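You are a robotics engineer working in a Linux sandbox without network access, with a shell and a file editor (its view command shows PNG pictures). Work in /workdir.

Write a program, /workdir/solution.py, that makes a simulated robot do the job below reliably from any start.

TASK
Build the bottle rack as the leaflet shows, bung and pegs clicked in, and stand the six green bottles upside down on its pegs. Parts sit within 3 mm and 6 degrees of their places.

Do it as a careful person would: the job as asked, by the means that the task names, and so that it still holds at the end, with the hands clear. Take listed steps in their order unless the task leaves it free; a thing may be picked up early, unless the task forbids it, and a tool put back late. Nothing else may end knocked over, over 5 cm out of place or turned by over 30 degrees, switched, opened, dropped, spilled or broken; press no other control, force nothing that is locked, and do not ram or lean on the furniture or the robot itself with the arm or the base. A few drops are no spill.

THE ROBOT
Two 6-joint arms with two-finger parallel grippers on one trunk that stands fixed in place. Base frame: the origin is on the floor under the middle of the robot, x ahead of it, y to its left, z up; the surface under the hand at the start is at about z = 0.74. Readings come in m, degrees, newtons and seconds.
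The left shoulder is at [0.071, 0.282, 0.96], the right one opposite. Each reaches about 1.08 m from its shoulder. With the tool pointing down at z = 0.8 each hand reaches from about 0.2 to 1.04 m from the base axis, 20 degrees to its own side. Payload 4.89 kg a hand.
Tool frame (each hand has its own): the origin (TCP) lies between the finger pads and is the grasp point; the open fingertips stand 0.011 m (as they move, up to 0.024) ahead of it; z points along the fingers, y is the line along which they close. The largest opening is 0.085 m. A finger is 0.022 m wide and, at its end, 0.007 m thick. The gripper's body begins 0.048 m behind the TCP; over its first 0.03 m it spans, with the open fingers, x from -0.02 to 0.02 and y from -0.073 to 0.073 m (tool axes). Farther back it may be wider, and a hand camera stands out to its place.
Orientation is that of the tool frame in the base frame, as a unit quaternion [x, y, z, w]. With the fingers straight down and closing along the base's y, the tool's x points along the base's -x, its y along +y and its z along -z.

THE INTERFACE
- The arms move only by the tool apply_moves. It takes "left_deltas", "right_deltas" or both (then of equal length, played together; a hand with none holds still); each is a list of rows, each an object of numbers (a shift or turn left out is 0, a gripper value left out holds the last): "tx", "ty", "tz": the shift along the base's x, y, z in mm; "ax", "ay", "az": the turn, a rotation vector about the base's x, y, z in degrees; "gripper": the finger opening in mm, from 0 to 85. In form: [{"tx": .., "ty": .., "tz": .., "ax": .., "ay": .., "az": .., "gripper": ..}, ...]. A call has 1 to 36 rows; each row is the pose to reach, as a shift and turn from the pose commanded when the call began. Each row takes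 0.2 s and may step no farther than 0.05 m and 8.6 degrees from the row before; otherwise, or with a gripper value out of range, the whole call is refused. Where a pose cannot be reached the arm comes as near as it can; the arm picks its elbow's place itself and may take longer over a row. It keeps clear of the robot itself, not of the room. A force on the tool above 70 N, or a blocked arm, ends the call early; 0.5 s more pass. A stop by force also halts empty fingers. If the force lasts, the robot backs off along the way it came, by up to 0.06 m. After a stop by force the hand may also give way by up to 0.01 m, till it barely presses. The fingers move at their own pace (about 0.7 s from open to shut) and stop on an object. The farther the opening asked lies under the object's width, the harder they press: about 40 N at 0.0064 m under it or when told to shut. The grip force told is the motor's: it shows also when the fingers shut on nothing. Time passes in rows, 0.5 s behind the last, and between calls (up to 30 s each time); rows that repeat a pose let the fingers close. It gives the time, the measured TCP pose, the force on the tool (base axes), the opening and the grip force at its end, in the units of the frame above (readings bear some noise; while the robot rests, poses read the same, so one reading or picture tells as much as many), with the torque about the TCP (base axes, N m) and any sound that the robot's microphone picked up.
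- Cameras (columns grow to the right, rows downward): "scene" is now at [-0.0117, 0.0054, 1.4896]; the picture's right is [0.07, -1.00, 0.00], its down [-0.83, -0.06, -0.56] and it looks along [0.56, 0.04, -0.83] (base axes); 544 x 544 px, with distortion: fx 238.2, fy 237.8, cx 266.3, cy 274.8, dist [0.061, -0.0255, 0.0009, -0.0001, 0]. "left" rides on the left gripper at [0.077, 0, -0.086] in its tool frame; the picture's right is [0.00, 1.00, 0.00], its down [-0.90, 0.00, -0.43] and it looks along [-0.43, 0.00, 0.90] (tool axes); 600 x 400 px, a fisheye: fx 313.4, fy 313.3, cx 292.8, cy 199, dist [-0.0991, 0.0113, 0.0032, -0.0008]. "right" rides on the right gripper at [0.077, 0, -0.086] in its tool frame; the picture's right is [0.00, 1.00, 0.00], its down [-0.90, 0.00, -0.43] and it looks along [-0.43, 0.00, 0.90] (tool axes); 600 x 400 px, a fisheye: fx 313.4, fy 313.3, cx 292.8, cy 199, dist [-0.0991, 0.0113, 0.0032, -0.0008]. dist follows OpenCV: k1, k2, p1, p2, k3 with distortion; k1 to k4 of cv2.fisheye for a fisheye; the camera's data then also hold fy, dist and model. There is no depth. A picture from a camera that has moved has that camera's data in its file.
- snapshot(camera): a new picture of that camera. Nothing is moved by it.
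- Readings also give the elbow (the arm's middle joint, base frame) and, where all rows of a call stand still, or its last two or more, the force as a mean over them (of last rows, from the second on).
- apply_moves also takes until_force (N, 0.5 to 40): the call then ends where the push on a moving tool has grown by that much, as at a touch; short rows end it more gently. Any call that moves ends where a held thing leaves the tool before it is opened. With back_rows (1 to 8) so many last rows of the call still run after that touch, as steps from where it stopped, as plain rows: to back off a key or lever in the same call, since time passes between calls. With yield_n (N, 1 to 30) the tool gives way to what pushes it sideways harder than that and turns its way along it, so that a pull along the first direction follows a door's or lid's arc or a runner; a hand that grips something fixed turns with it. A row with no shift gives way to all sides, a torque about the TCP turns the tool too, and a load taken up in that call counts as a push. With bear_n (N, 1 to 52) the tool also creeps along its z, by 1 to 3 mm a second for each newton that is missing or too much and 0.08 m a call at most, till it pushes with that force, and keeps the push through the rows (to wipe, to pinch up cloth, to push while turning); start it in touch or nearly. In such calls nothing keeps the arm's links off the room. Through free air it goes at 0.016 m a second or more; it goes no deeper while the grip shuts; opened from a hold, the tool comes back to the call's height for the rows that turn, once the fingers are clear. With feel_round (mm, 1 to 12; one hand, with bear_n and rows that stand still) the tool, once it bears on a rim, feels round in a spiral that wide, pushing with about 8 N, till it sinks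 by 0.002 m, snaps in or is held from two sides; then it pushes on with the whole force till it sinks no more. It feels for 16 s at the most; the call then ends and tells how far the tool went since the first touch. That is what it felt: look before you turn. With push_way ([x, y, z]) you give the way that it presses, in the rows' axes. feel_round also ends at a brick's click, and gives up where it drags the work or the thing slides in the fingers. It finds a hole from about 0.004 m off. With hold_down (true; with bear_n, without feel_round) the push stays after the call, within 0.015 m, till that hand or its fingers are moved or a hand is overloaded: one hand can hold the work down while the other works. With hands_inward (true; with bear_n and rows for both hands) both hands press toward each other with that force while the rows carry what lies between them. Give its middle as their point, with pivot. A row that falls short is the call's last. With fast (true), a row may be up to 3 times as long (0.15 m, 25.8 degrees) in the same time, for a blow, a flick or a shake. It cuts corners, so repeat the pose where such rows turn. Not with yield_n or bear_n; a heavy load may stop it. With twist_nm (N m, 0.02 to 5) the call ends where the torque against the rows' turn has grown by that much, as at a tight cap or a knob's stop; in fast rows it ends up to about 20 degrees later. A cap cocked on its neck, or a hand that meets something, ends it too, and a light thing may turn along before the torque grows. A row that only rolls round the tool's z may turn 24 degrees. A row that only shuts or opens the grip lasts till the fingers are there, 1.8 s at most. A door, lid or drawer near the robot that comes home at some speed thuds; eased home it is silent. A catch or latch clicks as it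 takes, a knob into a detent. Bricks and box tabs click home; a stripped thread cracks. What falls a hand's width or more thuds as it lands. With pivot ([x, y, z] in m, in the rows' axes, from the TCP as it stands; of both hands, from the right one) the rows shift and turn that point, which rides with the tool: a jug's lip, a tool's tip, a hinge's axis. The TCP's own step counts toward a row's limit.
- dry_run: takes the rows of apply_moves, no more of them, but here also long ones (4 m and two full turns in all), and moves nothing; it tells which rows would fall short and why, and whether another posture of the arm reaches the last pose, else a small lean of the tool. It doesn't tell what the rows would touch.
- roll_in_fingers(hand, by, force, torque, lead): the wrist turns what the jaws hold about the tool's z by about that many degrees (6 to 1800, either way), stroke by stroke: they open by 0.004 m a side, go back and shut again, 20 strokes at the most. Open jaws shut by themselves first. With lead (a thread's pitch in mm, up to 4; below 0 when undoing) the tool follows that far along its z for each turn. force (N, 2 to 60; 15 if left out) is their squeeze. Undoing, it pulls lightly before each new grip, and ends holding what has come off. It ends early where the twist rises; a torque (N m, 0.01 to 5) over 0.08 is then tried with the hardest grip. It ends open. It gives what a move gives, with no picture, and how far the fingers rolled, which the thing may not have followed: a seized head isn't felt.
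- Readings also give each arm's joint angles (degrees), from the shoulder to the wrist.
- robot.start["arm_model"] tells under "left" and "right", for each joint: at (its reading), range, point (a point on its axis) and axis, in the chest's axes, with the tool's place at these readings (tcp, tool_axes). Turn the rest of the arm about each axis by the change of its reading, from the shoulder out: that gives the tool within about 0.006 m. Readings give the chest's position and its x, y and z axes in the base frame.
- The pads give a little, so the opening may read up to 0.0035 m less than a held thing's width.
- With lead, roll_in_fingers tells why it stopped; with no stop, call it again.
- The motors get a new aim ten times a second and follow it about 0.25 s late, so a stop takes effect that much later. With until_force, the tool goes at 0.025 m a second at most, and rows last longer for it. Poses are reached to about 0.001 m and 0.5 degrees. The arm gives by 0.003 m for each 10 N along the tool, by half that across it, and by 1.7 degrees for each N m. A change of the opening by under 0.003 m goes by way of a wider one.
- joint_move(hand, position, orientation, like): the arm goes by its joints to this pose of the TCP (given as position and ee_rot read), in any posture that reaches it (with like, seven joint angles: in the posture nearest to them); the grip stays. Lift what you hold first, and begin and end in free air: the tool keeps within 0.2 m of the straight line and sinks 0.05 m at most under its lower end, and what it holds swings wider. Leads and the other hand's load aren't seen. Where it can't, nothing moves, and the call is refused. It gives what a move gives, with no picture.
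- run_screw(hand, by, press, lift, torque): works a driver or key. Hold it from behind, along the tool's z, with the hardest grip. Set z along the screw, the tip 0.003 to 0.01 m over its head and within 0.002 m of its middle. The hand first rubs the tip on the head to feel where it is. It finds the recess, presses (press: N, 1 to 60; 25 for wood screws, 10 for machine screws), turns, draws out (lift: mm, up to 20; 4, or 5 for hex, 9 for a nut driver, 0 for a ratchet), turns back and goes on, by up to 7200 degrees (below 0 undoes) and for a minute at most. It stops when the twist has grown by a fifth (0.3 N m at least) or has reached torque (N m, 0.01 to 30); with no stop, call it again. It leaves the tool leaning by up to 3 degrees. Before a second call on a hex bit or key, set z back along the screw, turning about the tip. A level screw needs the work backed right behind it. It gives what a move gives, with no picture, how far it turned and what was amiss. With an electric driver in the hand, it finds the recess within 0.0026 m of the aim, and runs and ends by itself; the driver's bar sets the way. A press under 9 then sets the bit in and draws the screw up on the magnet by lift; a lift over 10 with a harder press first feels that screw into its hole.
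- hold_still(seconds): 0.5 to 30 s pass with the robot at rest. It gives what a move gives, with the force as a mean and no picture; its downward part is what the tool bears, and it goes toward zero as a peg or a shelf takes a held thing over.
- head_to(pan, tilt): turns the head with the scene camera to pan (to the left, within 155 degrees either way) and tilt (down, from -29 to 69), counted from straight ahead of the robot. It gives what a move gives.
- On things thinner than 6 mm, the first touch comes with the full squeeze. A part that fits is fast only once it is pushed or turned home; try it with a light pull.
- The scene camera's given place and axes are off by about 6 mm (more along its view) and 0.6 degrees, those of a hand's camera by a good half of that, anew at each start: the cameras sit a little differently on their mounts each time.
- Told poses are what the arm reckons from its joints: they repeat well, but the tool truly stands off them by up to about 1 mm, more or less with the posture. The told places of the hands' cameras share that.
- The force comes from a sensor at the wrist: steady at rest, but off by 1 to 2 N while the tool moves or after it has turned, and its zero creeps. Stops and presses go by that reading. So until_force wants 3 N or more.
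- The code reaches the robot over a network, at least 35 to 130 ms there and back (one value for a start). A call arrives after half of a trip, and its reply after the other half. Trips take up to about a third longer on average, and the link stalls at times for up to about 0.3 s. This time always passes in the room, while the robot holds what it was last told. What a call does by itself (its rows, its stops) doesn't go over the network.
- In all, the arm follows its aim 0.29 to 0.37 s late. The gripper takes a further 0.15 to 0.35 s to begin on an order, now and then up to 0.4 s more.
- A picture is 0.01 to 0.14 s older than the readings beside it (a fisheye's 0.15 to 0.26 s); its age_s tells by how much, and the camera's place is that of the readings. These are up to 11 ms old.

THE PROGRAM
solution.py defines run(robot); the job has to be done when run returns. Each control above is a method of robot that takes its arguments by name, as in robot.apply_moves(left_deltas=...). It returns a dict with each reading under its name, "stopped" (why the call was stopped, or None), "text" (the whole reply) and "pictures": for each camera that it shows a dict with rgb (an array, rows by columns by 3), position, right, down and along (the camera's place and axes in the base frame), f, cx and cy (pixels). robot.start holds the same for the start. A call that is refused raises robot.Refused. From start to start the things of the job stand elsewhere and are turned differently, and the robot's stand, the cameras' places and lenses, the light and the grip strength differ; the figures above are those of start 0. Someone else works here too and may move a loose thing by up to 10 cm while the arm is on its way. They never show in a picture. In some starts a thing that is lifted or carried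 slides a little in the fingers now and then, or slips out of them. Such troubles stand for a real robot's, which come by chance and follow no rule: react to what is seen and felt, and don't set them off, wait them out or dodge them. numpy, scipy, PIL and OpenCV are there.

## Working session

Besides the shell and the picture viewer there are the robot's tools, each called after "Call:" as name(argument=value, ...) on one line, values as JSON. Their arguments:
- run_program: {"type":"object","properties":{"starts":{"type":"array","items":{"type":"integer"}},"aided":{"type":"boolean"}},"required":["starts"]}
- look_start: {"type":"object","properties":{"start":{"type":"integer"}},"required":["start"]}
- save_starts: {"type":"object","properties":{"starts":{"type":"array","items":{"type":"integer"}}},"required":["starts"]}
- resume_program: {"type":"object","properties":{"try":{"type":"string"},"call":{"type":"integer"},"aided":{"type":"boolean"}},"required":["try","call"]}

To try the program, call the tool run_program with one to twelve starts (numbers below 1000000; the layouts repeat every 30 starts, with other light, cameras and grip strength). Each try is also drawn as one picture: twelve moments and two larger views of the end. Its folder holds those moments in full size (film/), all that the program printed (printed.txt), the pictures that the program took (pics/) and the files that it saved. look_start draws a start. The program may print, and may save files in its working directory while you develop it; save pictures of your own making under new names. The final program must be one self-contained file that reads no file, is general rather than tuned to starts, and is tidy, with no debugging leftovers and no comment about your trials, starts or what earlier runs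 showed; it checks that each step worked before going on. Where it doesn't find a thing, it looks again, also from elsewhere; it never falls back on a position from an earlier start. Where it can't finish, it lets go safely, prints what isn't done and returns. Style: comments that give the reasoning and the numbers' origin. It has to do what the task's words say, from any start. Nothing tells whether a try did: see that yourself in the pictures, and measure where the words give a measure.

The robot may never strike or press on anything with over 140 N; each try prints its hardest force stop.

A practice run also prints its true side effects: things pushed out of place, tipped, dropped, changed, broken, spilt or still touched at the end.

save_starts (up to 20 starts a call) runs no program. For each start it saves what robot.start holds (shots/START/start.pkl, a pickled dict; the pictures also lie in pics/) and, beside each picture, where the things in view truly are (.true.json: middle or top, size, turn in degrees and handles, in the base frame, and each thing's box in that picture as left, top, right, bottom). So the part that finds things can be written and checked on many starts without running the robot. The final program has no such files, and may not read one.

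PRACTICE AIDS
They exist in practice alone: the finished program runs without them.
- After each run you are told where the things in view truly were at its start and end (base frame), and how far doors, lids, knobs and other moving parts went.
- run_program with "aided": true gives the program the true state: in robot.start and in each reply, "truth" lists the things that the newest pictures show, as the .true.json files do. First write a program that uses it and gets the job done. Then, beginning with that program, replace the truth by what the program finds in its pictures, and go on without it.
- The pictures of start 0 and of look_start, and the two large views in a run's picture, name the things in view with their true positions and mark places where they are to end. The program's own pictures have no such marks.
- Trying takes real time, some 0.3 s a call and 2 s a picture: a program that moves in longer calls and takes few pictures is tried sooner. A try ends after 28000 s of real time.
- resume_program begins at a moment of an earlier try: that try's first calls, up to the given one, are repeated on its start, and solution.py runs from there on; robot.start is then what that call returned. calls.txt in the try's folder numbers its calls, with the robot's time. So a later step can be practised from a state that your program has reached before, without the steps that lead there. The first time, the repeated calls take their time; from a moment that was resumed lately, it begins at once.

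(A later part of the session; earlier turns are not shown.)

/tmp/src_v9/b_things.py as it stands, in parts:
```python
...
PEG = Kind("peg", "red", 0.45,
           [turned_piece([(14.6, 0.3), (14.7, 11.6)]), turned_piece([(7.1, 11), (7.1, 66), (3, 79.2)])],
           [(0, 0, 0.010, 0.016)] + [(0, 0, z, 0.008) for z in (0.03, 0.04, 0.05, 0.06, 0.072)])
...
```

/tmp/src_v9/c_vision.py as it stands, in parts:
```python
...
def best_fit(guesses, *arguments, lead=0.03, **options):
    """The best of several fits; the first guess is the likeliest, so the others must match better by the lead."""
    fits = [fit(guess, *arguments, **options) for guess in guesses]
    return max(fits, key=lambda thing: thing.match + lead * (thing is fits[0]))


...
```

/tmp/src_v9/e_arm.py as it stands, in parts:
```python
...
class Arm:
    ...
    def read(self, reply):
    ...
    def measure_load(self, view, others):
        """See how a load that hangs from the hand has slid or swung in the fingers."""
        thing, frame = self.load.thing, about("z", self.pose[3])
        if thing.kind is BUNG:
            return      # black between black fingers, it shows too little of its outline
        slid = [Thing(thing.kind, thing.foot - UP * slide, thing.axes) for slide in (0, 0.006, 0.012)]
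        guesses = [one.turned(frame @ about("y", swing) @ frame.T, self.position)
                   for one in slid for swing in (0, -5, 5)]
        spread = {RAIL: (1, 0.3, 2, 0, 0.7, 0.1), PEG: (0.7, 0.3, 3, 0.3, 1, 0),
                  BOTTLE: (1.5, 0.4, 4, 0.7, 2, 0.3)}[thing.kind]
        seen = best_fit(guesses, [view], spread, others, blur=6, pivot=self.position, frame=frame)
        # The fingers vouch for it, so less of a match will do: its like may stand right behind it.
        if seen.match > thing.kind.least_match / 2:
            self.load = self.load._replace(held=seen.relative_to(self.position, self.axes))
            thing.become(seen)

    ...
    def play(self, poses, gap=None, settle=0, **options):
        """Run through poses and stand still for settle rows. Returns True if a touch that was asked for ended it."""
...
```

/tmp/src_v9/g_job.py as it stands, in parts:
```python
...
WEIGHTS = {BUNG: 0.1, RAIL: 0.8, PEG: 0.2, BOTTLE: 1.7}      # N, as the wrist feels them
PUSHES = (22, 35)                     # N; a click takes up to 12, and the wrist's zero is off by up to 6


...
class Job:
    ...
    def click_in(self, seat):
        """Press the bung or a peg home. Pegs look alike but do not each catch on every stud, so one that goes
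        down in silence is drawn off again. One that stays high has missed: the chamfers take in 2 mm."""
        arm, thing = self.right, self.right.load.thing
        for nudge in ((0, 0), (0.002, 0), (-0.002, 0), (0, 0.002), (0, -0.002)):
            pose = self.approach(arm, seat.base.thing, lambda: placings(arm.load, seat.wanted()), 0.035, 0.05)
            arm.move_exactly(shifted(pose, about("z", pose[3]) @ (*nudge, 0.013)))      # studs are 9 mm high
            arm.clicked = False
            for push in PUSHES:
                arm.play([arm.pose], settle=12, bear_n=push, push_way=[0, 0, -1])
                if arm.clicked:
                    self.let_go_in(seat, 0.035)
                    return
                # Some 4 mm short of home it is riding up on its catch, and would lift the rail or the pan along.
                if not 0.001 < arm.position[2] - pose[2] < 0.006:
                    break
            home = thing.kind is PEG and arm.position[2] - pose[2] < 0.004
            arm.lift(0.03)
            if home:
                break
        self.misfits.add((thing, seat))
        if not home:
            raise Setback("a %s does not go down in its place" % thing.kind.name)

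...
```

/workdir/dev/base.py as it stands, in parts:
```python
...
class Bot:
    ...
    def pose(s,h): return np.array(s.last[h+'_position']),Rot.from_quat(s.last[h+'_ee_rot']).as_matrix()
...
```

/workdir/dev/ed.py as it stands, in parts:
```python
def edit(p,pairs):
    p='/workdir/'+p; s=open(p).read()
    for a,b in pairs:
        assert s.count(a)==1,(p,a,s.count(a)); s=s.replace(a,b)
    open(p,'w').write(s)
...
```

```bash
cd /workdir && cat src/c_vision.py
```

```text
# Seeing


def ramp(values, low, high):
    return np.clip((values - low) / (high - low), 0, 1)


def sample(image, pixels):
    """Bilinear lookup at a rows-by-columns array of pixel places; zero outside the picture."""
    return cv2.remap(image, pixels.astype(np.float32), None, cv2.INTER_LINEAR)


class View:
    """One picture of a hand's camera, with its place and the cue maps derived from it."""

    def __init__(self, picture, tcp, tool_axes, gap):
        self.tool = tcp, tool_axes
        self.origin = np.array(picture["position"])
        self.axes = np.array([picture[name] for name in ("right", "down", "along")]).T
        self.told = tool_axes.T @ (self.origin - tcp), tool_axes.T @ self.axes
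        self.focal = np.array([picture["f"], picture["fy"]])
        self.centre = np.array([picture["cx"], picture["cy"]])
        self.distortion = np.r_[np.array(picture["dist"])[::-1], 1.0]
        self.hand = [tcp + piece @ tool_axes.T for piece in hand_pieces(gap)]
        # Ratios of colours do not change with exposure; the 12 keeps the grain out of black.
        self.image = cv2.GaussianBlur(np.float32(picture["rgb"]), (0, 0), 0.7) + 12
        red, green, blue = np.log(self.image).transpose(2, 0, 1)
        # Warm or cool light leaves this measure alone: glass has 0.45, pegs -0.45, all else within 0.1 of zero.
        greenness = green - (red + blue) / 2
        # This one it shifts, so the table's blue is told halfway between the brightest parts and the bluest.
        blueness = blue - red
        divide = (np.median(blueness[green >= np.percentile(green, 90)]) + np.percentile(blueness, 92)) / 2
        # Counting blueness as brightness sets the black bung off from the table as well as from a tray.
        # From close by, the bung and its shadow span up to 80 pixels.
        darkness = cv2.morphologyEx(blue + blueness, cv2.MORPH_BLACKHAT, np.ones((81, 81), np.uint8))
        self.cues = {"red": ramp(-greenness, 0.12, 0.35),
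                     "green": ramp(np.minimum(greenness, green - blue), 0.1, 0.25),
                     "blue": np.float32(blueness > divide),
                     "dark": ramp(darkness, 0.5, 1.0) * ramp(np.maximum(red, green) - blue, 0.5, 0.3)}

    def calibrate(self, pads):
        """Place the camera so that the pads, which seem to stand as given in the tool frame, stand true."""
        (tcp, tool_axes), (origin, axes) = self.tool, self.told
        self.origin = tcp + tool_axes @ pads.axes.T @ (origin - pads.foot)
        self.axes = tool_axes @ pads.axes.T @ axes

    def project(self, points):
        local = (points - self.origin) @ self.axes
        radius = np.hypot(local[..., 0], local[..., 1]) + 1e-9
        angle = np.minimum(np.arctan2(radius, local[..., 2]), 1.5)
        scale = angle * np.polyval(self.distortion, angle ** 2) / radius
        return self.centre + self.focal * local[..., :2] * scale[..., None]

    def faces(self, thing):
        return unit(thing.middle - self.origin) @ self.axes[:, 2] > 0.4

    def rim(self, piece):
        """Points on a convex piece's outline, some four pixels apart, and their outward normals."""
        rays = piece - self.origin
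        ahead = unit(rays.mean(0))
        across = unit(np.cross(self.axes[:, 1], ahead))
        flat = rays @ np.c_[across, np.cross(ahead, across)] / np.maximum(rays @ ahead, 1e-3)[:, None]
        corners = piece[cv2.convexHull(np.float32(flat), returnPoints=False)[:, 0]]
        sides = np.roll(corners, -1, 0) - corners
        normals = np.cross(sides, corners - self.origin)
        sizes = np.linalg.norm(normals, axis=1) + 1e-12
        ends = np.r_[0, np.cumsum(self.focal[0] * sizes / ((corners + sides / 2 - self.origin) ** 2).sum(1))]
        count = int(np.clip(ends[-1] / 4, 16, 400))
        place = np.interp((np.arange(count) + 0.5) * ends[-1] / count, ends, np.arange(len(ends)))
        side = place.astype(int)
        return corners[side] + (place - side)[:, None] * sides[side], (normals / sizes[:, None])[side]

    def cover(self, pieces):
        mask = np.zeros(self.image.shape[:2], np.float32)
        for piece in pieces:
            cv2.fillPoly(mask, [np.int32(self.project(self.rim(piece)[0]) * 16)], 1.0, shift=4)
        return mask

    def silhouette(self, things):
        return self.cover([piece for thing in things if self.faces(thing) for piece in thing.pieces()])

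    def clear(self, things):
        """Where the picture shows something other than the lens's border, the hand and these things."""
        lens = np.zeros(self.image.shape[:2], np.float32)
        cv2.circle(lens, tuple(int(c) for c in self.centre), int(0.98 * self.focal[0]), 1.0, -1)
        free = lens * (1 - self.cover(self.hand)) * (1 - self.silhouette(things))
        return cv2.erode(free, np.ones((5, 5), np.uint8), borderValue=0)

    def clear_for(self, thing, others):
        """Where nothing hides the thing or, being of its kind, blends with it."""
        def in_the_way(other):
            if other.kind not in ROUND:
                return other.foot[2] > thing.foot[2] + 0.008
            nearer = np.linalg.norm(other.middle - self.origin) < np.linalg.norm(thing.middle - self.origin)
            return nearer or other.kind is thing.kind or thing.kind not in ROUND
        return self.clear(filter(in_the_way, others))

    def colour_in(self, thing, clear):
        """How many of the thing's pixels show its colour, and how many are in sight."""
        inside = self.silhouette([thing]) * clear
        return np.array([(inside * self.cues[thing.kind.cue]).sum(), inside.sum()])

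    def lacks(self, thing, others):
        """Whether a bung, peg or bottle is plainly not where it is believed to be."""
        clear = self.clear_for(thing, others)
        coloured, in_sight = self.colour_in(thing, clear)
        return sample(clear, self.project(thing.spheres()[None, :, :3])).mean() > 0.5 and coloured < 0.35 * in_sight

    def edges(self, thing, clear, reach):
        """For each visible point of the thing's outline: its place, its normal, a pixel's size there, how
        much the picture looks like that outline at each pixel step along the normal, whether it is a
        telltale, and its share of the whole outline."""
        rims = [self.rim(piece) for piece in thing.pieces()]
        points, normals = (np.vstack(part) for part in zip(*rims))
        # Any two parallel edges look like a rail; only its studs tell or, if they are hidden, its ends.
        studs, ends = np.arange(len(points)) >= len(rims[0][0]), np.abs(normals @ thing.axes[:, 0]) > 0.3
        telltale = (studs if studs.any() else ends) & (thing.kind is RAIL)
        pixel = np.linalg.norm(points - self.origin, axis=1) / self.focal[0]
        steps = np.arange(-reach - 8, reach + 9)
        pixels = self.project(points[:, None] + steps[:, None] * (normals * pixel[:, None])[:, None])
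        cue, colour = thing.kind.cue, sample(self.image, pixels)
        rise = np.gradient(colour, axis=1) / (colour.mean((1, 2), keepdims=True) + 1)
        # The divisors are the relative change per pixel that counts as half an edge; grain makes 0.01.
        if cue == "dark":
            contrast = np.maximum(rise[..., 2], 0) / 0.14
        elif cue == "light":
            contrast = np.maximum(-rise[..., 0], 0) / 0.07
        else:
            contrast = np.abs(rise).max(2) / 0.05
        response = contrast ** 2 / (1 + contrast ** 2)
        # Thinning puts a strong edge, which saturates over several pixels, at its steepest place.
        steepest = ndimage.maximum_filter1d(contrast, 3, axis=1)
        response *= (contrast / (steepest + 1e-6)) ** 3
        if cue == "plain":
            # A rail's top is featureless, so an edge that lies beyond another belongs to its shadow.
            passed = np.maximum.accumulate(response * (contrast >= steepest), axis=1)
            response[~studs, 2:] *= 1 - passed[~studs, :-2]
        elif cue in ("red", "green"):
            # Glass mirrors its surroundings where the view grazes it, so other edges count too, but less.
            # It also shows lines within; they are told by its colour going on beyond them.
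            tint = sample(self.cues[cue], pixels)
            fading, beyond = ramp(-np.gradient(tint, axis=1), 0.05, 0.4), np.roll(tint, -4, axis=1)
            response = np.maximum(fading, response * (0.6 if cue == "green" else 0.35)) * (1 - beyond)
        free = sample(clear, pixels)
        outer = np.ones(len(points), bool)
        if thing.kind in ROUND:
            outer = sample(self.silhouette([thing]), pixels)[:, steps == 2].ravel() < 0.5
        shown = outer & (free[:, steps == 0].ravel() > 0.5)
        parts = points, normals, pixel, (response * free)[:, 8:-8], telltale, outer / max(outer.sum(), 1)
        return [part[shown] for part in parts]


def fit(guess, views, spread, others=(), blur=4.0, pivot=None, frame=np.eye(3)):
    """Move a thing's model until its outline lies on the pictures' edges. The spread says how far
    the guess may be off: mm along and degrees about the frame's axes. Edges attract from about blur
    pixels at first, and from one pixel in the end. The result tells how many whole outlines were in
    sight (seen), and how well edges and colour agree with them (match, 0 to 1)."""
    pivot = guess.middle if pivot is None else pivot
    scale = np.r_[np.array(spread[:3]) / 1000, np.radians(spread[3:])]
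    views = [view for view in views if view.faces(guess)]
    clears = [view.clear_for(guess, others) for view in views]
    change, thing = np.zeros(7), Thing(guess.kind, guess.foot, guess.axes)
    if not views:
        return thing
    for width in np.geomspace(blur, 1.0, 4).tolist() + [1.0]:
        reach = int(2.5 * width + 2)
        steps = np.arange(-reach, reach + 1)
        found = [view.edges(thing, clear, reach) for view, clear in zip(views, clears)]
        points, normals, pixel, response, telltale, share = (np.concatenate(part) for part in zip(*found))
        # The seventh unknown lets the outline swell by half a pixel or so, as glare and blur make it do.
        slope = np.c_[np.c_[normals @ frame, np.cross(points - pivot, normals) @ frame] * scale / pixel[:, None],
                      np.full(len(points), 0.5)]
        offset = slope[:, :6] @ change[:6]
        for _ in range(5):
            pull = response * np.exp(-0.5 * ((steps - (slope @ change - offset)[:, None]) / width) ** 2)
            total = pull.sum(1) + 1e-9
            # Each point is good to half a pixel, but eight neighbours err alike and count as one.
            weight = total / (total + 0.5) / (8 * 0.5 ** 2 * width)
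            change = np.linalg.solve(np.eye(7) + slope.T * weight @ slope,
                                     slope.T @ (weight * (pull @ steps / total + offset)))
        turn = Rotation.from_rotvec(frame @ (change[3:6] * scale[3:])).as_matrix()
        thing = guess.carried(pivot + frame @ (change[:3] * scale[:3]) - turn @ pivot, turn)
    on_edge = ramp(pull.max(1), 0.1, 0.4)
    thing.seen, thing.match = float(share.sum()), float(on_edge[~telltale].sum() / max((~telltale).sum(), 8))
    if telltale.any():
        thing.match *= min(1.0, 0.3 + float(on_edge[telltale].mean()))
    if guess.kind.cue in views[0].cues:
        coloured, in_sight = sum(view.colour_in(thing, clear) for view, clear in zip(views, clears))
        thing.match *= float(coloured / (in_sight + 1))
    return thing


def best_fit(guesses, *arguments, lead=0.03, **options):
    """The best of several fits; the first guess is the likeliest, so the others must match better by the lead."""
    fits = [fit(guess, *arguments, **options) for guess in guesses]
    return max(fits, key=lambda thing: thing.match + lead * (thing is fits[0]))


def refit(thing, views, others):
    """Measure anew where a thing stands on what it rests on; it is found from about 10 mm off. A rail
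    needs a large lead, because the pan's ribs stand 5 mm beyond its ends and match them about as well.
    The pan needs a small blur, or the shadows on its inner walls draw the outline away from its rim."""
    turn = 0 if thing.kind in ROUND and not 20 < thing.tilt < 160 else 6 if thing.kind in ROUND else 1
    guesses = [Thing(thing.kind, thing.foot + about("z", thing.yaw) @ (x, y, 0), thing.axes)
               for x, y in [(0, 0)] + [(x, y) for x in (0.004, -0.004) for y in (0.004, -0.004)]]
    blur, lead = {RAIL: (2.5, 0.13), PAN: (2.5, 0.03)}.get(thing.kind, (5, 0.03))
    return best_fit(guesses, views, (3, 3, 0, 0, 0, turn), others, blur, lead=lead)


def seeming_pads(views):
    """Where one hand's open pads seem to be in the tool frame. The camera sits some 4 mm off its told
    place, while the pads' true place is known, so this is the camera's calibration."""
    views = [copy.copy(view) for view in views]
    for view in views:
        (view.origin, view.axes), view.hand = view.told, hand_pieces(0.085)[2:]
    guesses = [Thing(PADS, np.multiply(signs, (0.004, 0.004, 0.006)))
               for signs in itertools.product((0, -1, 1), repeat=3)]
    return best_fit(guesses, views, (4, 4, 4, 0.2, 0.2, 0.2), blur=6)


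def trued_pads(pads, views, pan, others):
    """That calibration refined, if three pictures show the whole pan. The pads are too near to tell a turn of the
    camera from a shift, but half a degree of it makes the pan seem to stand 2 mm elsewhere from each side."""
    seen = [refit(pan, [view], others) for view in views]
    if sum(one.certain and one.seen > 0.7 for one in seen) < 3:
        return pads
    places, slopes = [one.foot for one in seen], []
    for view in views:
        (tcp, axes), ray = view.tool, pan.foot - view.origin
        swings = np.cross(axes.T, pan.foot - tcp)
        slopes.append((swings - np.outer(swings[:, 2] / ray[2], ray)).T)
    offsets, slope = np.ravel(places - np.mean(places, 0)), np.vstack(slopes - np.mean(slopes, 0))
    # Least squares, damped by a place's error, 0.3 mm, over the likely turn, 0.35 degrees.
    turn = np.linalg.solve(slope.T @ slope + 0.05 ** 2 * np.eye(3), slope.T @ offsets)
    trued = copy.copy(pads)
    if np.abs(offsets - slope @ turn).max() < 0.0008:
        trued.axes = Rotation.from_rotvec(turn).as_matrix() @ pads.axes
    return trued


def rest(thing, views, others):
    """Put a thing on the table or on a tray's or the pan's floor, by the colour round it, or on a rail that it
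    stands over. Parallax tells a height to 2 % of the distance; what is higher than that rests on something else."""
    reach = thing.kind.radius + 0.007
    ring = np.array([thing.middle + about("z", yaw) @ (reach, 0, 0) for yaw in range(0, 360, 15)])
    if thing.kind is RAIL:
        ring = thing.at([(x, y, 0) for x in np.linspace(-0.12, 0.12, 12) for y in (reach, -reach)])
    ring[:, 2] = TABLE_Z
    votes, voters = poll(views, "blue", ring[None], [thing] + [other for other in others if other.kind in ROUND])
    floor = TABLE_Z + FLOOR * (votes.sum() < 0.4 * voters.sum())
    for rail in others:
        over = all(abs((thing.middle - rail.foot) @ rail.axes)[:2] < (0.13, 0.022))
        if over and rail.kind is RAIL and rail.tilt < 1 and (thing.kind is BUNG or thing.tilt < 1):
            floor = rail.foot[2] + PEG_SEAT_Z
    if thing.lowest - floor < 0.02 * min(np.linalg.norm(view.origin - thing.middle) for view in views):
        thing.foot = thing.foot + UP * (floor - thing.lowest)
    return thing


def grid(area, step, height):
    """Points over the area (x0, y0, x1, y1) at a height above the table."""
    x, y = np.meshgrid(np.arange(area[0], area[2], step), np.arange(area[1], area[3], step), indexing="ij")
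    return np.float32(np.dstack([x, y, np.full_like(x, TABLE_Z + height)]))


def poll(views, cue, points, hiding):
    """In how many pictures each point shows the cue, and in how many it is in sight."""
    votes, voters = 0, 0
    for view in views:
        clear, pixels = view.clear(hiding), view.project(points.reshape(-1, *points.shape[-2:]))
        votes, voters = votes + sample(view.cues[cue] * clear, pixels), voters + sample(clear, pixels)
    return votes.reshape(points.shape[:-1]), voters.reshape(points.shape[:-1])


def vote(*question):
    """The share of the pictures, counted as two at least, in which each point shows the cue."""
    votes, voters = poll(*question)
    return votes / (np.maximum(voters, 2) + 0.2)


def bare_table(views, things):
    """Points on the table, 0.03 m apart, that are over 0.04 m from its edge and from all that stands on it.
    The floor and the robot have blue patches too, so only the largest blue area counts."""
    points = grid(REACH, 0.01, 0)
    areas = ndimage.label(ndimage.binary_erosion(vote(views, "blue", points, things) > 0.4))[0]
    room = ndimage.distance_transform_edt(areas == 1 + np.bincount(areas.ravel(), minlength=2)[1:].argmax(), 0.01)
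    return points[::3, ::3][room[::3, ::3] > 0.03]


def overlaps(thing, others, share=0.0):
    """Whether more than this share of a thing lies within others that it could be mistaken for."""
    rivals = spheres_of(other for other in others if other.kind is thing.kind or {other.kind, thing.kind} <= set(ROUND))
    depth = 0.008 if thing.kind in ROUND else 0.003
    return np.mean([clearance(sphere[None], rivals) < -depth for sphere in thing.spheres()]) > share


def peaks(score, size, least, count):
    """Up to count cells of a map, best first, that exceed the least score and top a square of this size."""
    cells = np.argwhere((score == ndimage.maximum_filter(score, size)) & (score > least))
    return sorted(map(tuple, cells), key=lambda cell: -score[cell])[:count]


def flat_guesses(kind, views, area, others, roll=0):
    """The likeliest places of a flat thing that lies with this roll. The pictures' edges are laid on a map
    of the table, as unit complex numbers at twice their angle so that contrast does not matter, and the
    thing's outline is slid over that map at each yaw."""
    model = Thing(kind, np.zeros(3), about("x", roll))
    model = model.put_on(np.zeros(3)) if roll else model
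    step, edge_height = 0.0025, model.pieces()[0][:, 2].min()
    points = grid(area, step, edge_height + FLOOR * (kind is RAIL))
    edges, voters = 0, 0
    for view in views:
        pixels = view.project(points)
        clear = sample(view.clear([other for other in others if other.kind in ROUND]), pixels)
        clear = cv2.erode(clear, np.ones((7, 7), np.uint8))
        logs = cv2.GaussianBlur(sample(np.log(view.image), pixels), (0, 0), 0.8)
        doubled = ((np.gradient(logs, axis=0) + 1j * np.gradient(logs, axis=1)) ** 2).mean(2)
        edges, voters = edges + clear * doubled / (np.abs(doubled) + 0.04 ** 2), voters + clear
    edges = edges / np.maximum(voters, 1.5)
    half = int(np.linalg.norm(kind.points[:, :2], axis=1).max() / step) + 3
    score, best_yaw = np.zeros(edges.shape), np.zeros(edges.shape)
    # The leaflet faces its reader; the others look alike after half a turn.
    for yaw in range(-45, 46, 2) if kind is LEAFLET else range(-90, 90, 2):
        drawing = np.zeros((2 * half + 1, 2 * half + 1), np.uint8)
        for number, piece in enumerate(model.pieces()):
            hull = cv2.convexHull(np.int32(((piece @ about("z", yaw).T)[:, 1::-1] / step + half) * 16))
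            cv2.fillConvexPoly(drawing, hull, 0 if number else 255, cv2.LINE_AA, shift=4)
        drawing = cv2.GaussianBlur(np.float32(drawing), (0, 0), 0.7)
        outline = (np.gradient(drawing, axis=0) + 1j * np.gradient(drawing, axis=1)) ** 2
        outline /= np.abs(outline).sum()
        agreement = sum(cv2.filter2D(np.float32(part(edges)), -1, np.float32(part(outline)),
                                     borderType=cv2.BORDER_CONSTANT) for part in (np.real, np.imag))
        best_yaw[agreement > score] = yaw
        score = np.maximum(score, agreement)
    return [model.carried(points[cell] - UP * edge_height, about("z", best_yaw[cell]))
            for cell in peaks(score, int(kind.radius / step / 2) + 1, 0.1, 6 if kind is PAN else 20)]


def fit_aslant(rail, views, others):
    """Fit a rail that may have come to lie on a rim or on another thing."""
    for rises, blur in (((0.004, 0.012, 0.020), 5), ((0,), 2.5)):
        guesses = [Thing(RAIL, rail.foot + UP * rise, rail.axes) for rise in rises]
        rail = best_fit(guesses, views, (6, 6, 6, 10, 4, 3), others, blur=blur, frame=rail.axes)
    return rail


def find_flat(kind, views, area, others, count):
    """Up to count pans, rails or leaflets besides the others."""
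    spread = {PAN: (5, 5, 0, 0, 0, 2), RAIL: (4, 4, 2, 0, 0, 2), LEAFLET: (10, 20, 0, 0, 1, 3)}[kind]
    level = sorted((fit(guess, views, spread, others, blur=2.5 if kind is RAIL else 4)
                    for guess in flat_guesses(kind, views, area, others)), key=lambda thing: -thing.match)
    found = []

    def free(things, share):
        return [thing for thing in things if not overlaps(thing, others + found, share)]

    while len(found) < count:
        best = next((thing for thing in free(level, 0) if thing.seen > 1), Thing(kind, np.zeros(3)))
        if kind is RAIL and best.lowest > TABLE_Z + FLOOR + 0.002:
            # With one edge up on a rib it looks much as if it floated level. The tilt is measured to 4 degrees.
            aslant = fit_aslant(best, views, others)
            best = aslant if aslant.tilt > 6 and aslant.match > best.match - 0.02 else best
        for roll in (0, 180, 90, -90) if kind is RAIL else ():
            if not best.certain:
                # A guess lies at the floor's height, so it cuts into a rail that the true one lies across.
                guesses = free(flat_guesses(kind, views, area, others, roll) if roll else level, 0.6)[:5]
                for thing in free([fit_aslant(guess, views, others) for guess in guesses], 0.15):
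                    # Without its studs in full view, a rail is easily mimicked by the rims of the trays.
                    if thing.seen > 1 and thing.match > best.match + 0.05 and (thing.certain or not roll):
                        best = thing
        if not best.convincing:
            break
        found.append(best)
    return found


def fit_fallen(kind, cloud, views, others):
    """Fit a thing that may lie in any way within a cloud of points. Tried are: upright, along the cloud's
    longest extent, and level along that of its low part, since a few pictures leave a cloud too tall."""
    low = cloud[cloud[:, 2] < cloud[:, 2].min() + kind.radius]
    lies = [(cloud, UP)]
    if kind is BUNG:
        # It is as wide as it is long. It lies on its flange and plug, on its flange and knob, or on its knob.
        lies += [(low, about("ZY", [yaw, tilt])[:, 2]) for yaw in range(0, 360, 45) for tilt in (50, 108)]
        lies += [(cloud, -UP)]
    else:
        for part, weights in ((cloud, 1), (low, (1, 1, 0))):
            longest = np.linalg.svd((part - part.mean(0)) * weights, full_matrices=False)[2][0]
            lies += [(part, longest), (part, -longest)]
    spread = (10, 10, 10, 15, 15, 15)
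    guesses = [Thing(kind, part.mean(0) - way * 0.42 * kind.height, axes_along(way)) for part, way in lies]
    thing = best_fit([fit(guess, views, spread, others, blur=8) for guess in guesses], views, spread, others)
    # A slight tilt is an error of measuring, which is greater for the squat bung.
    thing.axes = axes_along(UP if thing.tilt < (20 if kind is BUNG else 8) else thing.axes[:, 2])
    return thing


def find_round(kind, views, area, others, count):
    """Up to count bungs, pegs or bottles besides the others, standing or fallen. Points in space that
    show the thing's colour in all pictures suggest where to try its model."""
    step = kind.radius / 3
    levels = np.array([grid(area, step, z) for z in np.linspace(FLOOR + step, kind.height + 0.01, 7)])
    found = []
    while len(found) < count:
        known, candidates = others + found, []
        # The leaflet is left out with the known things, as its drawings have the real things' colours.
        votes = vote(views, kind.cue, levels, [other for other in known if other.kind not in (PAN, RAIL)])
        column = ndimage.gaussian_filter(votes.mean(0), 1)
        if kind is BUNG:
            # Shadows are dark too, but not so compact.
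            column -= ndimage.gaussian_filter(column, 4)
        uprights = {cell: fit(Thing(kind, np.r_[levels[0][cell][:2], TABLE_Z + FLOOR / 2]), views, (8, 8, 5, 0, 0, 0),
                              known) for cell in peaks(column, 9, 0.06, 10)}
        for (i, j), thing in sorted(uprights.items(), key=lambda item: -item[1].match):
            labels = ndimage.label(votes > 0.75 * votes[:, i, j].max())[0]
            near = np.linalg.norm(levels[..., :2] - levels[0, i, j, :2], axis=3) < kind.height
            cloud = levels[near & (labels == labels[:, i, j].max())]
            if thing.match < kind.least_match + 0.3 and len(cloud) > 3:
                fallen = fit_fallen(kind, cloud, views, known)
                thing = fallen if fallen.match > thing.match + 0.08 else thing
            if thing.convincing and thing.seen > 1 and not overlaps(thing, known):
                candidates.append(thing)
                if thing.certain:
                    break
        if not candidates:
            break
        found.append(max(candidates, key=lambda thing: thing.match))
    return found


def find(kind, views, area, others, count=1):
    found = (find_round if kind in ROUND else find_flat)(kind, views, area, others, count)
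    return [thing if kind is LEAFLET else (refit if kind is PAN else rest)(thing, views, others) for thing in found]


def drain_of(pan):
    return Thing(DRAIN, pan.at(DRAIN_AT))
```

```bash
cd /workdir && cat dev/held.py; echo -------; cat dev/held_unaided.py; echo ------; cat dev/pegheld.py; echo -----; cat /tmp/an.py; cat dev/build.sh; cat dev/ed.py
```

```text
"""held.py kind [slide swing]: measure_load against the truth; the prior may be falsified"""
import sys; ARG=sys.argv[1:]
exec(open('/workdir/dev/replay.py').read())
kind=NAMED[ARG[0]]; slide,swing=(float(x) for x in (ARG[1:3] or (0,0))); R=[]; N=[]
for d in pickle.load(open('/tmp/held.pkl','rb')):
    if d['B'][d['i']][0]!=ARG[0] or not d['first']: continue
    pic=dict(d['pic']); pic['rgb']=cv2.imdecode(pic['png'],1); v=View(pic,*d['tool']); v.calibrate(Thing(PADS,*d['pads']))
    B=[Thing(NAMED[k],f,a) for k,f,a in d['B']]; th=B.pop(d['i']); a=Arm.__new__(Arm); a.position,a.axes,a.gap=d['tool']; a.pose=pose_of(*v.tool); F=about('z',a.pose[3])
    before=F.T@(th.middle-d['truth']['centre'])*1000
    th.become(Thing(kind,th.foot+UP*slide/1000,th.axes).turned(F@about('y',swing)@F.T,a.position))
    h=th.relative_to(*v.tool); a.load=Load(*((th,h,a.gap,h)[:len(Load._fields)])); a.measure_load(v,B)
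    after=F.T@(th.middle-d['truth']['centre'])*1000
    # true end: on the line from the grip point through the true centre
    c=np.array(d['truth']['centre']); way=unit(c-a.position); end=c+way*0.075
    R.append(np.r_[before,after,(F.T@(th.along(0.15)-end))[:2]*1000 if kind is BOTTLE else (th.tilt,d['truth']['tilt'])]); N.append((d['run'],d['n']))
R=np.array(R); print(len(R),'cols: before xyz, after xyz, mouth xy'); print(np.percentile(R,[0,3,16,50,84,97,100],axis=0).round(1))
print([(N[i],R[i,3:].round(1)) for i in np.argsort(-abs(R[:,6]))[:4]])
-------
"""bottle in the right hand, on pictures of unaided runs: measure against the prior from the hand-over"""
import sys; PAT=sys.argv[1]
exec(open('/workdir/dev/replay.py').read())
R=[];N=[]
for run in sorted(os.path.basename(r) for r in glob.glob('/workdir/runs/'+PAT)):
    g=load(run); held=None
    for name in [n for n in g.names if n.endswith('right')]:
        d=json.load(open(f'/workdir/runs/{run}/pics/{name}.json'))
        if abs(d['right'][2])>0.9:
            v=g(name); tcp=v.tool[0]; s=fit(Thing(BOTTLE,tcp+(0,0.068,0),axes_along(np.array([0,1.,0]))),[v],(2,5,1,1,0,4),blur=8,pivot=tcp+(0.004,0.22,0))
            P=pose_at(s.along(0.012),0,30,90); held=s.relative_to(P[:3],axes_of(P)); held.foot[1]=0
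        elif held is not None:
            v=g(name,0.055); a=Arm.__new__(Arm); a.position,a.axes=v.tool; a.pose=pose_of(*v.tool); th=held.carried(*v.tool); m=th.along(0.15); a.load=Load(th,held,0.055); a.measure_load(v,[])
            R.append(about('z',a.pose[3]).T@(th.along(0.15)-m)*1000); N.append((run,name)); held=None
R=np.array(R); print(len(R)); print(np.percentile(R,[0,3,16,50,84,97,100],axis=0).round(1)); print([(N[i],R[i].round(1)) for i in np.argsort(-abs(R-np.median(R,0)).max(1))[:5]])
------
import sys; ARG=sys.argv[1:]
exec(open('/workdir/dev/replay.py').read())
np.set_printoptions(precision=1)
D=pickle.load(open('/tmp/pegheld.pkl','rb'))
def vw(e):
    d=dict(e['d']); d['rgb']=cv2.imread('/workdir/runs/%s/pics/%s.png'%(e['run'],e['name']))[:,:,::-1]
    v=View(d,*e['tool'],0.0148); v.calibrate(Thing(PADS,*e['pads'])); v.d=d; v.name=e['run'][-3:]+' '+e['name']; return v
def rel(t,th,F): return (th.foot[2]-t.foot[2])*1000, np.degrees(np.arcsin((t.axes[:,2]-th.axes[:,2])@F[:,0])), ((t.foot-th.foot)@F[:,0])*1000
if ARG and ARG[0]=='one':
  T=[]
  for e in D:
    if e['run'].endswith(ARG[1]) and e['name'][:3] in ARG[2:]:
        v=vw(e); th=Thing(PEG,*e['held']).carried(*v.tool); F=about('z',pose_of(*v.tool)[3]); print(e['name']); fs=[]
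        for sl in (0,6,12):
            for sw in (0,-5,5):
                f=fit(Thing(PEG,th.foot-UP*sl/1000,th.axes).turned(F@about('y',sw)@F.T,v.tool[0]),[v],(0.7,0.3,3,0.3,1,0),[],blur=6,pivot=v.tool[0],frame=F); fs.append(f)
                print('  guess',sl,sw,'-> slide %.1f swing %.1f dx %.1f'%rel(f,th,F),'match %.3f'%f.match)
        T+=[draw(v,[f],3.5,(th.along(0.05),420,760),hand=False) for f in (fs[0],max(fs,key=lambda f:f.match))]
  show(T,4)
if ARG and ARG[0]=='all':
  R=[]
  for i,e in list(enumerate(D))[int(ARG[1])::2]:
    v=vw(e); th=Thing(PEG,*e['held']).carried(*v.tool); F=about('z',pose_of(*v.tool)[3])
    fs=[fit(Thing(PEG,th.foot-UP*sl/1000,th.axes).turned(F@about('y',sw)@F.T,v.tool[0]),[v],(0.7,0.3,3,0.3,1,0),[],blur=6,pivot=v.tool[0],frame=F) for sl in (0,6,12) for sw in (0,-5,5)]
    R.append((i,np.array([rel(f,th,F)+(f.match,) for f in fs])))
  pickle.dump(R,open('/tmp/pegfits%s.pkl'%ARG[1],'wb'))
-----
import sys; sys.argv=['x']
exec(open('/workdir/dev/pegheld.py').read())
R=dict(sum((pickle.load(open('/tmp/pegfits%d.pkl'%k,'rb')) for k in (0,1)),[]))
print(np.percentile([R[i][0] for i in R],[0,1,5,50,95,99,100],axis=0).round(2).tolist())
for i in sorted(R):
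    r=R[i]; far=[k for k in range(1,9) if abs(r[k,0]-r[0,0])>2.5 or abs(r[k,2]-r[0,2])>2]
    k=max(far,key=lambda k:r[k,3])
    if r[k,3]>r[0,3]-0.02 or abs(r[0,0])>3: print(D[i]['run'][-3:],D[i]['name'][:3],'k',D[i]['k'],'slant %.0f'%pose_of(*D[i]['tool'])[4],'first %.1f %.1f %.1f m%.2f'%tuple(r[0]),' alt',k,'%.1f %.1f %.1f m%.2f'%tuple(r[k]))
# build.sh [spy [drops-dict]]
cd /workdir; cat src/*.py > solution.py
[ -n "$1" ] && cat dev/spy.py >> solution.py
[ -n "$2" ] && python -c "import sys; print(open('dev/drops.py').read().replace('%s', sys.argv[1], 1))" "$2" >> solution.py
python -c "import solution" && echo built; date
def edit(p,pairs):
    p='/workdir/'+p; s=open(p).read()
    for a,b in pairs:
        assert s.count(a)==1,(p,a,s.count(a)); s=s.replace(a,b)
    open(p,'w').write(s)
def between(p,a,b,new):
    p='/workdir/'+p; s=open(p).read(); assert s.count(a)==1,(a,s.count(a)); i=s.index(a); j=s.index(b,i)
    open(p,'w').write(s[:i]+new+s[j:])
```

```bash
cd /workdir && export OMP_NUM_THREADS=1 && head -30 dev/replay.py && (for k in bottle rail peg; do for a in "0 0" "6 0" "0 4" "6 -4"; do echo "== $k $a"; timeout 200 python dev/held.py $k $a | head -8; done; done) > /tmp/held_before.txt 2>&1; cat /tmp/held_before.txt
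```

```text
"""views of an unaided run from its pics/: vs=load(run); vs['051_right']"""
__name__='x'
exec(open('/workdir/dev/log.py').read())
import json,glob,os
def load(run,gaps={}):
    st=pickle.load(open('/workdir/shots/%d/start.pkl'%(int(run.split('start')[1])%30),'rb')); V={}
    for f in sorted(glob.glob(f'/workdir/runs/{run}/pics/*t.png')):
        name=os.path.basename(f)[:-4]; h=name[4:]
        if name[:3]=='000': continue
        d=json.load(open(f[:-3]+'json')); d['rgb']=cv2.imread(f)[:,:,::-1]
        o,a=View(st['pictures'][h],np.array(st[h+'_position']),Rotation.from_quat(st[h+'_ee_rot']).as_matrix(),0.085).told
        V[name]=(d,o,a)
    pads={}
    def get(name,gap=0.085):
        d,o,a=V[name]; R=np.array([d[k] for k in('right','down','along')]).T@a.T
        v=View(d,np.array(d['position'])-R@o,R,gap); v.d=d; v.name=name; v.side=name[4:]
        if v.side in pads: v.calibrate(pads[v.side])
        return v
    for h,n in(('left',3),('right',4)): pads[h]=seeming_pads([get(k) for k in [k for k in V if k[4:]==h][:n]])
    get.names=list(V)
    return get
== bottle 0 0
170 cols: before xyz, after xyz, mouth xy
[[ -3.8  -0.8 -24.4  -2.4  -1.8  -7.3  -5.2  -2.8]
 [ -3.1  -0.5  -2.8  -1.6  -1.3  -5.   -3.4  -2.2]
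 [ -2.3  -0.   -0.5  -0.8  -0.7  -3.3  -1.7  -1.2]
 [ -1.5   0.4   0.4   0.   -0.   -2.4   0.2  -0. ]
 [ -0.9   0.9   1.7   0.9   0.6  -1.5   1.6   1. ]
 [ -0.1   1.3   2.5   2.    1.2   1.1   4.3   2.2]
 [  2.3   2.    5.3   3.1   1.4   2.    8.6   2.7]]
== bottle 6 0
170 cols: before xyz, after xyz, mouth xy
[[ -3.8  -0.8 -24.4  -4.8  -1.8  -5.8 -10.6  -2.8]
 [ -3.1  -0.5  -2.8  -2.3  -1.2  -3.8  -4.8  -2.1]
 [ -2.3  -0.   -0.5  -1.3  -0.7  -3.1  -3.   -1.2]
 [ -1.5   0.4   0.4  -0.2  -0.   -2.1  -0.2  -0. ]
 [ -0.9   0.9   1.7   0.7   0.6   1.    1.4   1. ]
 [ -0.1   1.3   2.5   1.6   1.2   2.1   2.9   2.3]
 [  2.3   2.    5.3   2.3   1.4  10.5   7.2   2.5]]
== bottle 0 4
170 cols: before xyz, after xyz, mouth xy
[[ -3.8  -0.8 -24.4  -2.4  -1.7 -21.6  -5.5  -2.9]
 [ -3.1  -0.5  -2.8  -1.6  -1.3  -4.8  -3.8  -2.1]
 [ -2.3  -0.   -0.5  -0.7  -0.7  -3.2  -2.   -1.1]
 [ -1.5   0.4   0.4   0.1   0.   -2.3  -0.1  -0. ]
 [ -0.9   0.9   1.7   1.1   0.7  -1.5   1.3   1. ]
 [ -0.1   1.3   2.5   1.9   1.2   0.8   3.4   2.2]
 [  2.3   2.    5.3   3.3   1.6   1.8   6.2   2.8]]
== bottle 6 -4
170 cols: before xyz, after xyz, mouth xy
[[ -3.8  -0.8 -24.4  -4.8  -1.8  -5.8 -10.3  -2.7]
 [ -3.1  -0.5  -2.8  -2.4  -1.2  -4.   -4.2  -2. ]
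 [ -2.3  -0.   -0.5  -1.4  -0.7  -3.2  -2.4  -1.2]
 [ -1.5   0.4   0.4  -0.3  -0.1  -2.3   0.1  -0. ]
 [ -0.9   0.9   1.7   0.6   0.5   0.9   1.7   0.9]
 [ -0.1   1.3   2.5   1.5   1.2   2.    3.4   2.2]
 [  2.3   2.    5.3   2.1   1.4  10.5   7.4   2.5]]
== rail 0 0
Traceback (most recent call last):
  File "/workdir/dev/held.py", line 16, in <module>
    R=np.array(R); print(len(R),'cols: before xyz, after xyz, mouth xy'); print(np.percentile(R,[0,3,16,50,84,97,100],axis=0).round(1))
                                                                                ~~~~~~~~~~~~~^^^^^^^^^^^^^^^^^^^^^^^^^^^^^^^^
IndexError: index -1 is out of bounds for axis 0 with size 0
0 cols: before xyz, after xyz, mouth xy
== rail 6 0
Traceback (most recent call last):
  File "/workdir/dev/held.py", line 16, in <module>
    R=np.array(R); print(len(R),'cols: before xyz, after xyz, mouth xy'); print(np.percentile(R,[0,3,16,50,84,97,100],axis=0).round(1))
                                                                                ~~~~~~~~~~~~~^^^^^^^^^^^^^^^^^^^^^^^^^^^^^^^^
IndexError: index -1 is out of bounds for axis 0 with size 0
0 cols: before xyz, after xyz, mouth xy
== rail 0 4
Traceback (most recent call last):
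  File "/workdir/dev/held.py", line 16, in <module>
    R=np.array(R); print(len(R),'cols: before xyz, after xyz, mouth xy'); print(np.percentile(R,[0,3,16,50,84,97,100],axis=0).round(1))
                                                                                ~~~~~~~~~~~~~^^^^^^^^^^^^^^^^^^^^^^^^^^^^^^^^
IndexError: index -1 is out of bounds for axis 0 with size 0
0 cols: before xyz, after xyz, mouth xy
== rail 6 -4
Traceback (most recent call last):
  File "/workdir/dev/held.py", line 16, in <module>
    R=np.array(R); print(len(R),'cols: before xyz, after xyz, mouth xy'); print(np.percentile(R,[0,3,16,50,84,97,100],axis=0).round(1))
                                                                                ~~~~~~~~~~~~~^^^^^^^^^^^^^^^^^^^^^^^^^^^^^^^^
IndexError: index -1 is out of bounds for axis 0 with size 0
0 cols: before xyz, after xyz, mouth xy
== peg 0 0
188 cols: before xyz, after xyz, mouth xy
[[-3.5 -1.  -5.6 -2.3 -1.1 -6.9  0.   0. ]
 [-1.3 -0.7 -1.6 -1.1 -0.8 -2.3  0.1  0. ]
 [-0.5 -0.3 -1.3 -0.4 -0.5 -1.5  0.2  0. ]
 [ 0.4  0.1 -0.8  0.4 -0.1 -0.7  0.5  0. ]
 [ 1.1  0.5 -0.4  1.2  0.4 -0.   0.7  0. ]
 [ 2.1  0.8 -0.1  2.   1.   0.4  2.3  1. ]
 [ 2.8  1.   3.2  3.   1.3  0.9  4.6  3. ]]
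== peg 6 0
188 cols: before xyz, after xyz, mouth xy
[[-3.5 -1.  -5.6 -2.9 -1.1 -6.9  0.1  0. ]
 [-1.3 -0.7 -1.6 -1.4 -0.8 -2.4  0.1  0. ]
 [-0.5 -0.3 -1.3 -0.6 -0.5 -1.4  0.2  0. ]
 [ 0.4  0.1 -0.8  0.2 -0.1 -0.5  0.4  0. ]
 [ 1.1  0.5 -0.4  1.   0.5  0.2  1.   0. ]
 [ 2.1  0.8 -0.1  1.9  1.   0.7  3.4  1. ]
 [ 2.8  1.   3.2  2.8  1.3  1.2  4.6  3. ]]
== peg 0 4
188 cols: before xyz, after xyz, mouth xy
[[-3.5 -1.  -5.6 -1.8 -1.1 -3.6  0.1  0. ]
 [-1.3 -0.7 -1.6 -1.1 -0.8 -2.6  0.2  0. ]
 [-0.5 -0.3 -1.3 -0.3 -0.5 -2.   0.6  0. ]
 [ 0.4  0.1 -0.8  0.7 -0.1 -1.   1.   0. ]
 [ 1.1  0.5 -0.4  1.4  0.4 -0.1  1.8  0. ]
 [ 2.1  0.8 -0.1  2.1  1.   0.7  2.7  1. ]
 [ 2.8  1.   3.2  2.9  1.3  3.3  3.3  3. ]]
== peg 6 -4
188 cols: before xyz, after xyz, mouth xy
[[-3.5 -1.  -5.6 -2.9 -1.1 -8.1  0.2  0. ]
 [-1.3 -0.7 -1.6 -1.6 -0.8 -2.8  0.4  0. ]
 [-0.5 -0.3 -1.3 -0.7 -0.5 -2.1  1.8  0. ]
 [ 0.4  0.1 -0.8  0.1 -0.1 -1.2  2.3  0. ]
 [ 1.1  0.5 -0.4  0.9  0.4 -0.5  2.7  0. ]
 [ 2.1  0.8 -0.1  1.9  1.1  0.2  3.3  1. ]
 [ 2.8  1.   3.2  3.2  1.3  1.2  8.3  3. ]]
```

```bash
cd /workdir && export OMP_NUM_THREADS=1 && python - <<'E'
exec(open('dev/ed.py').read())
edit('src/e_arm.py',[("""        seen = best_fit(guesses, [view], spread, others, blur=6, pivot=self.position, frame=frame)
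""","""        # A peg's tip is black in the fingers' shadow, so a peg that hung lower would match about as well.
        lead = 0.15 if thing.kind is PEG else 0.03
        seen = best_fit(guesses, [view], spread, others, blur=6, pivot=self.position, frame=frame, lead=lead)
""")])
E
sh dev/build.sh; head -20 dev/log.py; for a in "0 0" "6 0" "0 4" "6 -4" "10 0" "3 -2"; do echo "== peg $a"; timeout 200 python dev/held.py peg $a | head -9; done
```

```text
built
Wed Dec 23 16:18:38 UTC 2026
"""log.py run [a b]: belief against truth;  helpers: entries(run), view_at(L,n), truth_at(L,n), belief_at(L,n)"""
exec(open('/workdir/dev/lab.py').read())
import warnings; warnings.filterwarnings('ignore')
NAMED={k.name:k for k in(PAN,RAIL,BUNG,PEG,BOTTLE,LEAFLET)}
def entries(run):
    L=[]; f=open(f'/workdir/runs/{run}/log.pkl','rb')
    while True:
        try: L.append(pickle.load(f))
        except EOFError: return L
def belief_at(L,n): return [Thing(NAMED[k],f,a) for k,f,a in L[min(n,len(L)-1)]['belief']]
def truth_at(L,n): return [true_thing(t) for t in L[n]['reply'].get('truth',[]) if t['name'] in KINDS]
def view_at(L,n):
    r=L[n]['reply']; h=L[n]['kw']['camera']; d=dict(r['pictures'][h]); d['rgb']=cv2.imdecode(d['png'],1)
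    m=next(L[k]['reply'] for k in range(n-1,-1,-1) if h+'_position' in L[k]['reply'])
    v=View(d,np.array(m[h+'_position']),Rotation.from_quat(m[h+'_ee_rot']).as_matrix(),m[h+'_finger_gap']); v.d=d; v.name=str(n); v.side=h
    v.calibrate(Thing(PADS,*L[-1]['pads'][h][:2])); return v
def pics(L,ns,cols=2,z=1,which='belief',crop=None):
    show([draw(view_at(L,n),[t for t in (belief_at(L,n+1) if which=='belief' else truth_at(L,n) if which=='truth' else []) if view_at(L,n).faces(t)],z,hand=False,crop=crop) for n in ns],cols)
def story(L,a=0,b=10000,brief=False):
    last={}
== peg 0 0
188 cols: before xyz, after xyz, mouth xy
[[-3.5 -1.  -5.6 -2.3 -1.1 -3.2  0.   0. ]
 [-1.3 -0.7 -1.6 -1.1 -0.8 -2.1  0.1  0. ]
 [-0.5 -0.3 -1.3 -0.4 -0.5 -1.5  0.2  0. ]
 [ 0.4  0.1 -0.8  0.4 -0.1 -0.7  0.5  0. ]
 [ 1.1  0.5 -0.4  1.1  0.4 -0.   0.7  0. ]
 [ 2.1  0.8 -0.1  1.9  1.   0.4  1.1  1. ]
 [ 2.8  1.   3.2  3.   1.3  0.9  2.   3. ]]
[(('018_start12', 93), array([-2.3,  0.1, -0.2,  2. ,  0. ])), (('039_start74', 114), array([ 0.2,  0. , -1.4,  1.4,  0. ])), (('025_start54', 198), array([ 0.5, -0.1, -0.9,  1.3,  0. ])), (('018_start12', 82), array([-1.9,  0.1, -0. ,  1.3,  0. ]))]
== peg 6 0
188 cols: before xyz, after xyz, mouth xy
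[[-3.5 -1.  -5.6 -2.7 -1.1 -2.1  0.1  0. ]
 [-1.3 -0.7 -1.6 -1.3 -0.8 -1.7  0.1  0. ]
 [-0.5 -0.3 -1.3 -0.6 -0.5 -1.2  0.2  0. ]
 [ 0.4  0.1 -0.8  0.2 -0.1 -0.4  0.4  0. ]
 [ 1.1  0.5 -0.4  0.9  0.5  0.2  0.7  0. ]
 [ 2.1  0.8 -0.1  1.6  1.   0.8  1.1  1. ]
 [ 2.8  1.   3.2  2.8  1.3  1.2  1.9  3. ]]
[(('018_start12', 93), array([-2.7,  0.1,  0.2,  1.9,  0. ])), (('025_start50', 165), array([-0.2,  0.8,  0. ,  1.3,  0. ])), (('039_start74', 114), array([-0.1,  0.1, -1. ,  1.3,  0. ])), (('018_start12', 82), array([-2.2,  0.1,  0.3,  1.3,  0. ]))]
== peg 0 4
188 cols: before xyz, after xyz, mouth xy
[[-3.5 -1.  -5.6 -2.1 -1.  -2.1  0.8  0. ]
 [-1.3 -0.7 -1.6 -1.2 -0.8 -1.4  1.2  0. ]
 [-0.5 -0.3 -1.3 -0.6 -0.5 -0.5  1.6  0. ]
 [ 0.4  0.1 -0.8  0.2 -0.1  0.3  2.2  0. ]
 [ 1.1  0.5 -0.4  1.1  0.4  1.5  2.8  0. ]
 [ 2.1  0.8 -0.1  1.7  1.   2.2  3.2  1. ]
 [ 2.8  1.   3.2  2.2  1.3  3.3  3.5  3. ]]
[(('039_start75', 156), array([0.1, 0.5, 1.9, 3.5, 0. ])), (('039_start83', 160), array([-0.7, -0.7,  2.7,  3.4,  0. ])), (('039_start34', 157), array([-0.6,  0.9,  1.2,  3.3,  1. ])), (('039_start83', 114), array([-0.5, -0. ,  3.1,  3.3,  0. ]))]
== peg 6 -4
188 cols: before xyz, after xyz, mouth xy
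[[-3.5 -1.  -5.6 -2.9 -1.1 -3.4  1.   0. ]
 [-1.3 -0.7 -1.6 -1.6 -0.8 -2.6  1.4  0. ]
 [-0.5 -0.3 -1.3 -0.7 -0.5 -2.   1.9  0. ]
 [ 0.4  0.1 -0.8  0.1 -0.1 -1.3  2.3  0. ]
 [ 1.1  0.5 -0.4  0.9  0.4 -0.6  2.6  0. ]
 [ 2.1  0.8 -0.1  1.6  1.  -0.1  3.2  1. ]
 [ 2.8  1.   3.2  2.8  1.3  0.1  3.7  3. ]]
[(('018_start12', 93), array([-2.9,  0.1, -0.3,  3.7,  0. ])), (('018_start12', 160), array([-0.8, -0. , -1.8,  3.3,  1. ])), (('039_start74', 114), array([-0.3,  0. , -1.6,  3.3,  0. ])), (('018_start12', 82), array([-2.3,  0.1, -0.5,  3.3,  0. ]))]
== peg 10 0
188 cols: before xyz, after xyz, mouth xy
[[-3.5 -1.  -5.6 -2.9 -1.1 -2.1  0.   0. ]
 [-1.3 -0.7 -1.6 -1.7 -0.8 -1.5  0.1  0. ]
 [-0.5 -0.3 -1.3 -0.7 -0.5 -0.9  0.2  0. ]
 [ 0.4  0.1 -0.8  0.1 -0.1 -0.2  0.4  0. ]
 [ 1.1  0.5 -0.4  0.8  0.5  0.4  0.7  0. ]
 [ 2.1  0.8 -0.1  1.5  1.   1.1  1.2  1. ]
 [ 2.8  1.   3.2  2.1  1.3  1.6  2.4  3. ]]
[(('018_start15', 137), array([-1.7, -0.2, -1.7,  2.4,  0. ])), (('018_start12', 93), array([-2.9,  0.1,  0.4,  1.9,  0. ])), (('018_start15', 114), array([-2.3, -0.4,  0.5,  1.5,  0. ])), (('018_start11', 104), array([ 0.1, -0.5, -1.5,  1.4,  1. ]))]
== peg 3 -2
188 cols: before xyz, after xyz, mouth xy
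[[-3.5 -1.  -5.6 -2.6 -1.1 -3.3  0.3  0. ]
 [-1.3 -0.7 -1.6 -1.3 -0.8 -2.5  0.4  0. ]
 [-0.5 -0.3 -1.3 -0.5 -0.5 -1.8  1.   0. ]
 [ 0.4  0.1 -0.8  0.3 -0.1 -1.1  1.3  0. ]
 [ 1.1  0.5 -0.4  1.   0.4 -0.3  1.7  0. ]
 [ 2.1  0.8 -0.1  1.8  1.   0.   2.2  1. ]
 [ 2.8  1.   3.2  2.8  1.3  0.4  2.9  3. ]]
[(('018_start12', 93), array([-2.6,  0.1, -0.3,  2.9,  0. ])), (('018_start12', 82), array([-2. ,  0.1, -0.4,  2.3,  0. ])), (('039_start74', 114), array([-0. ,  0. , -1.5,  2.3,  0. ])), (('025_start54', 198), array([ 0.4, -0.1, -1.2,  2.3,  0. ]))]
```

```bash
cd /workdir && export OMP_NUM_THREADS=1 && python - <<'E'
exec(open('dev/ed.py').read())
edit('src/g_job.py',[("""PUSHES = (22, 35)                     # N; a click takes up to 12, and the wrist's zero is off by up to 6
""","""PUSHES = (20, 26)                     # N; a click takes about 12, and at 30 a peg slips in a weak grip
"""),
("""            arm.clicked = False
            for push in PUSHES:
                arm.play([arm.pose], settle=12, bear_n=push, push_way=[0, 0, -1])
""","""            arm.clicked, idle = False, float(np.clip(arm.pull, -8, 8))      # the wrist's zero creeps by that much
            for push in PUSHES:
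                arm.play([arm.pose], settle=12, bear_n=push - idle, push_way=[0, 0, -1])
"""),
("""            home = thing.kind is PEG and arm.position[2] - pose[2] < 0.004
""","""            home = thing.kind is PEG and abs(arm.position[2] - pose[2]) < 0.004
""")])
E
grep -n "bear_n" runs/043_start178/calls.txt | head -5; sed -n 1,12p runs/043_start178/calls.txt | cut -c1-300; ls runs/043_start178 | head; ls runs | tail -30
```

```text
1 2.5 s apply_moves
2 2.6 s snapshot
3 5.8 s apply_moves
4 5.8 s snapshot
5 8.8 s apply_moves
6 8.9 s snapshot
7 12.3 s apply_moves
8 12.3 s snapshot
9 15.1 s apply_moves
10 15.2 s snapshot
11 18.5 s apply_moves
12 18.6 s snapshot
calls.txt
film
film.png
pics
printed.txt
solution.py
041_start162
041_start163
041_start164
041_start165
042_start166
042_start167
042_start168
042_start169
042_start170
042_start171
042_start172
042_start173
042_start174
042_start175
042_start176
042_start177
043_start178
043_start179
043_start180
043_start181
043_start182
043_start183
043_start184
043_start185
043_start186
043_start187
043_start188
043_start189
044_start189
045_start189
```

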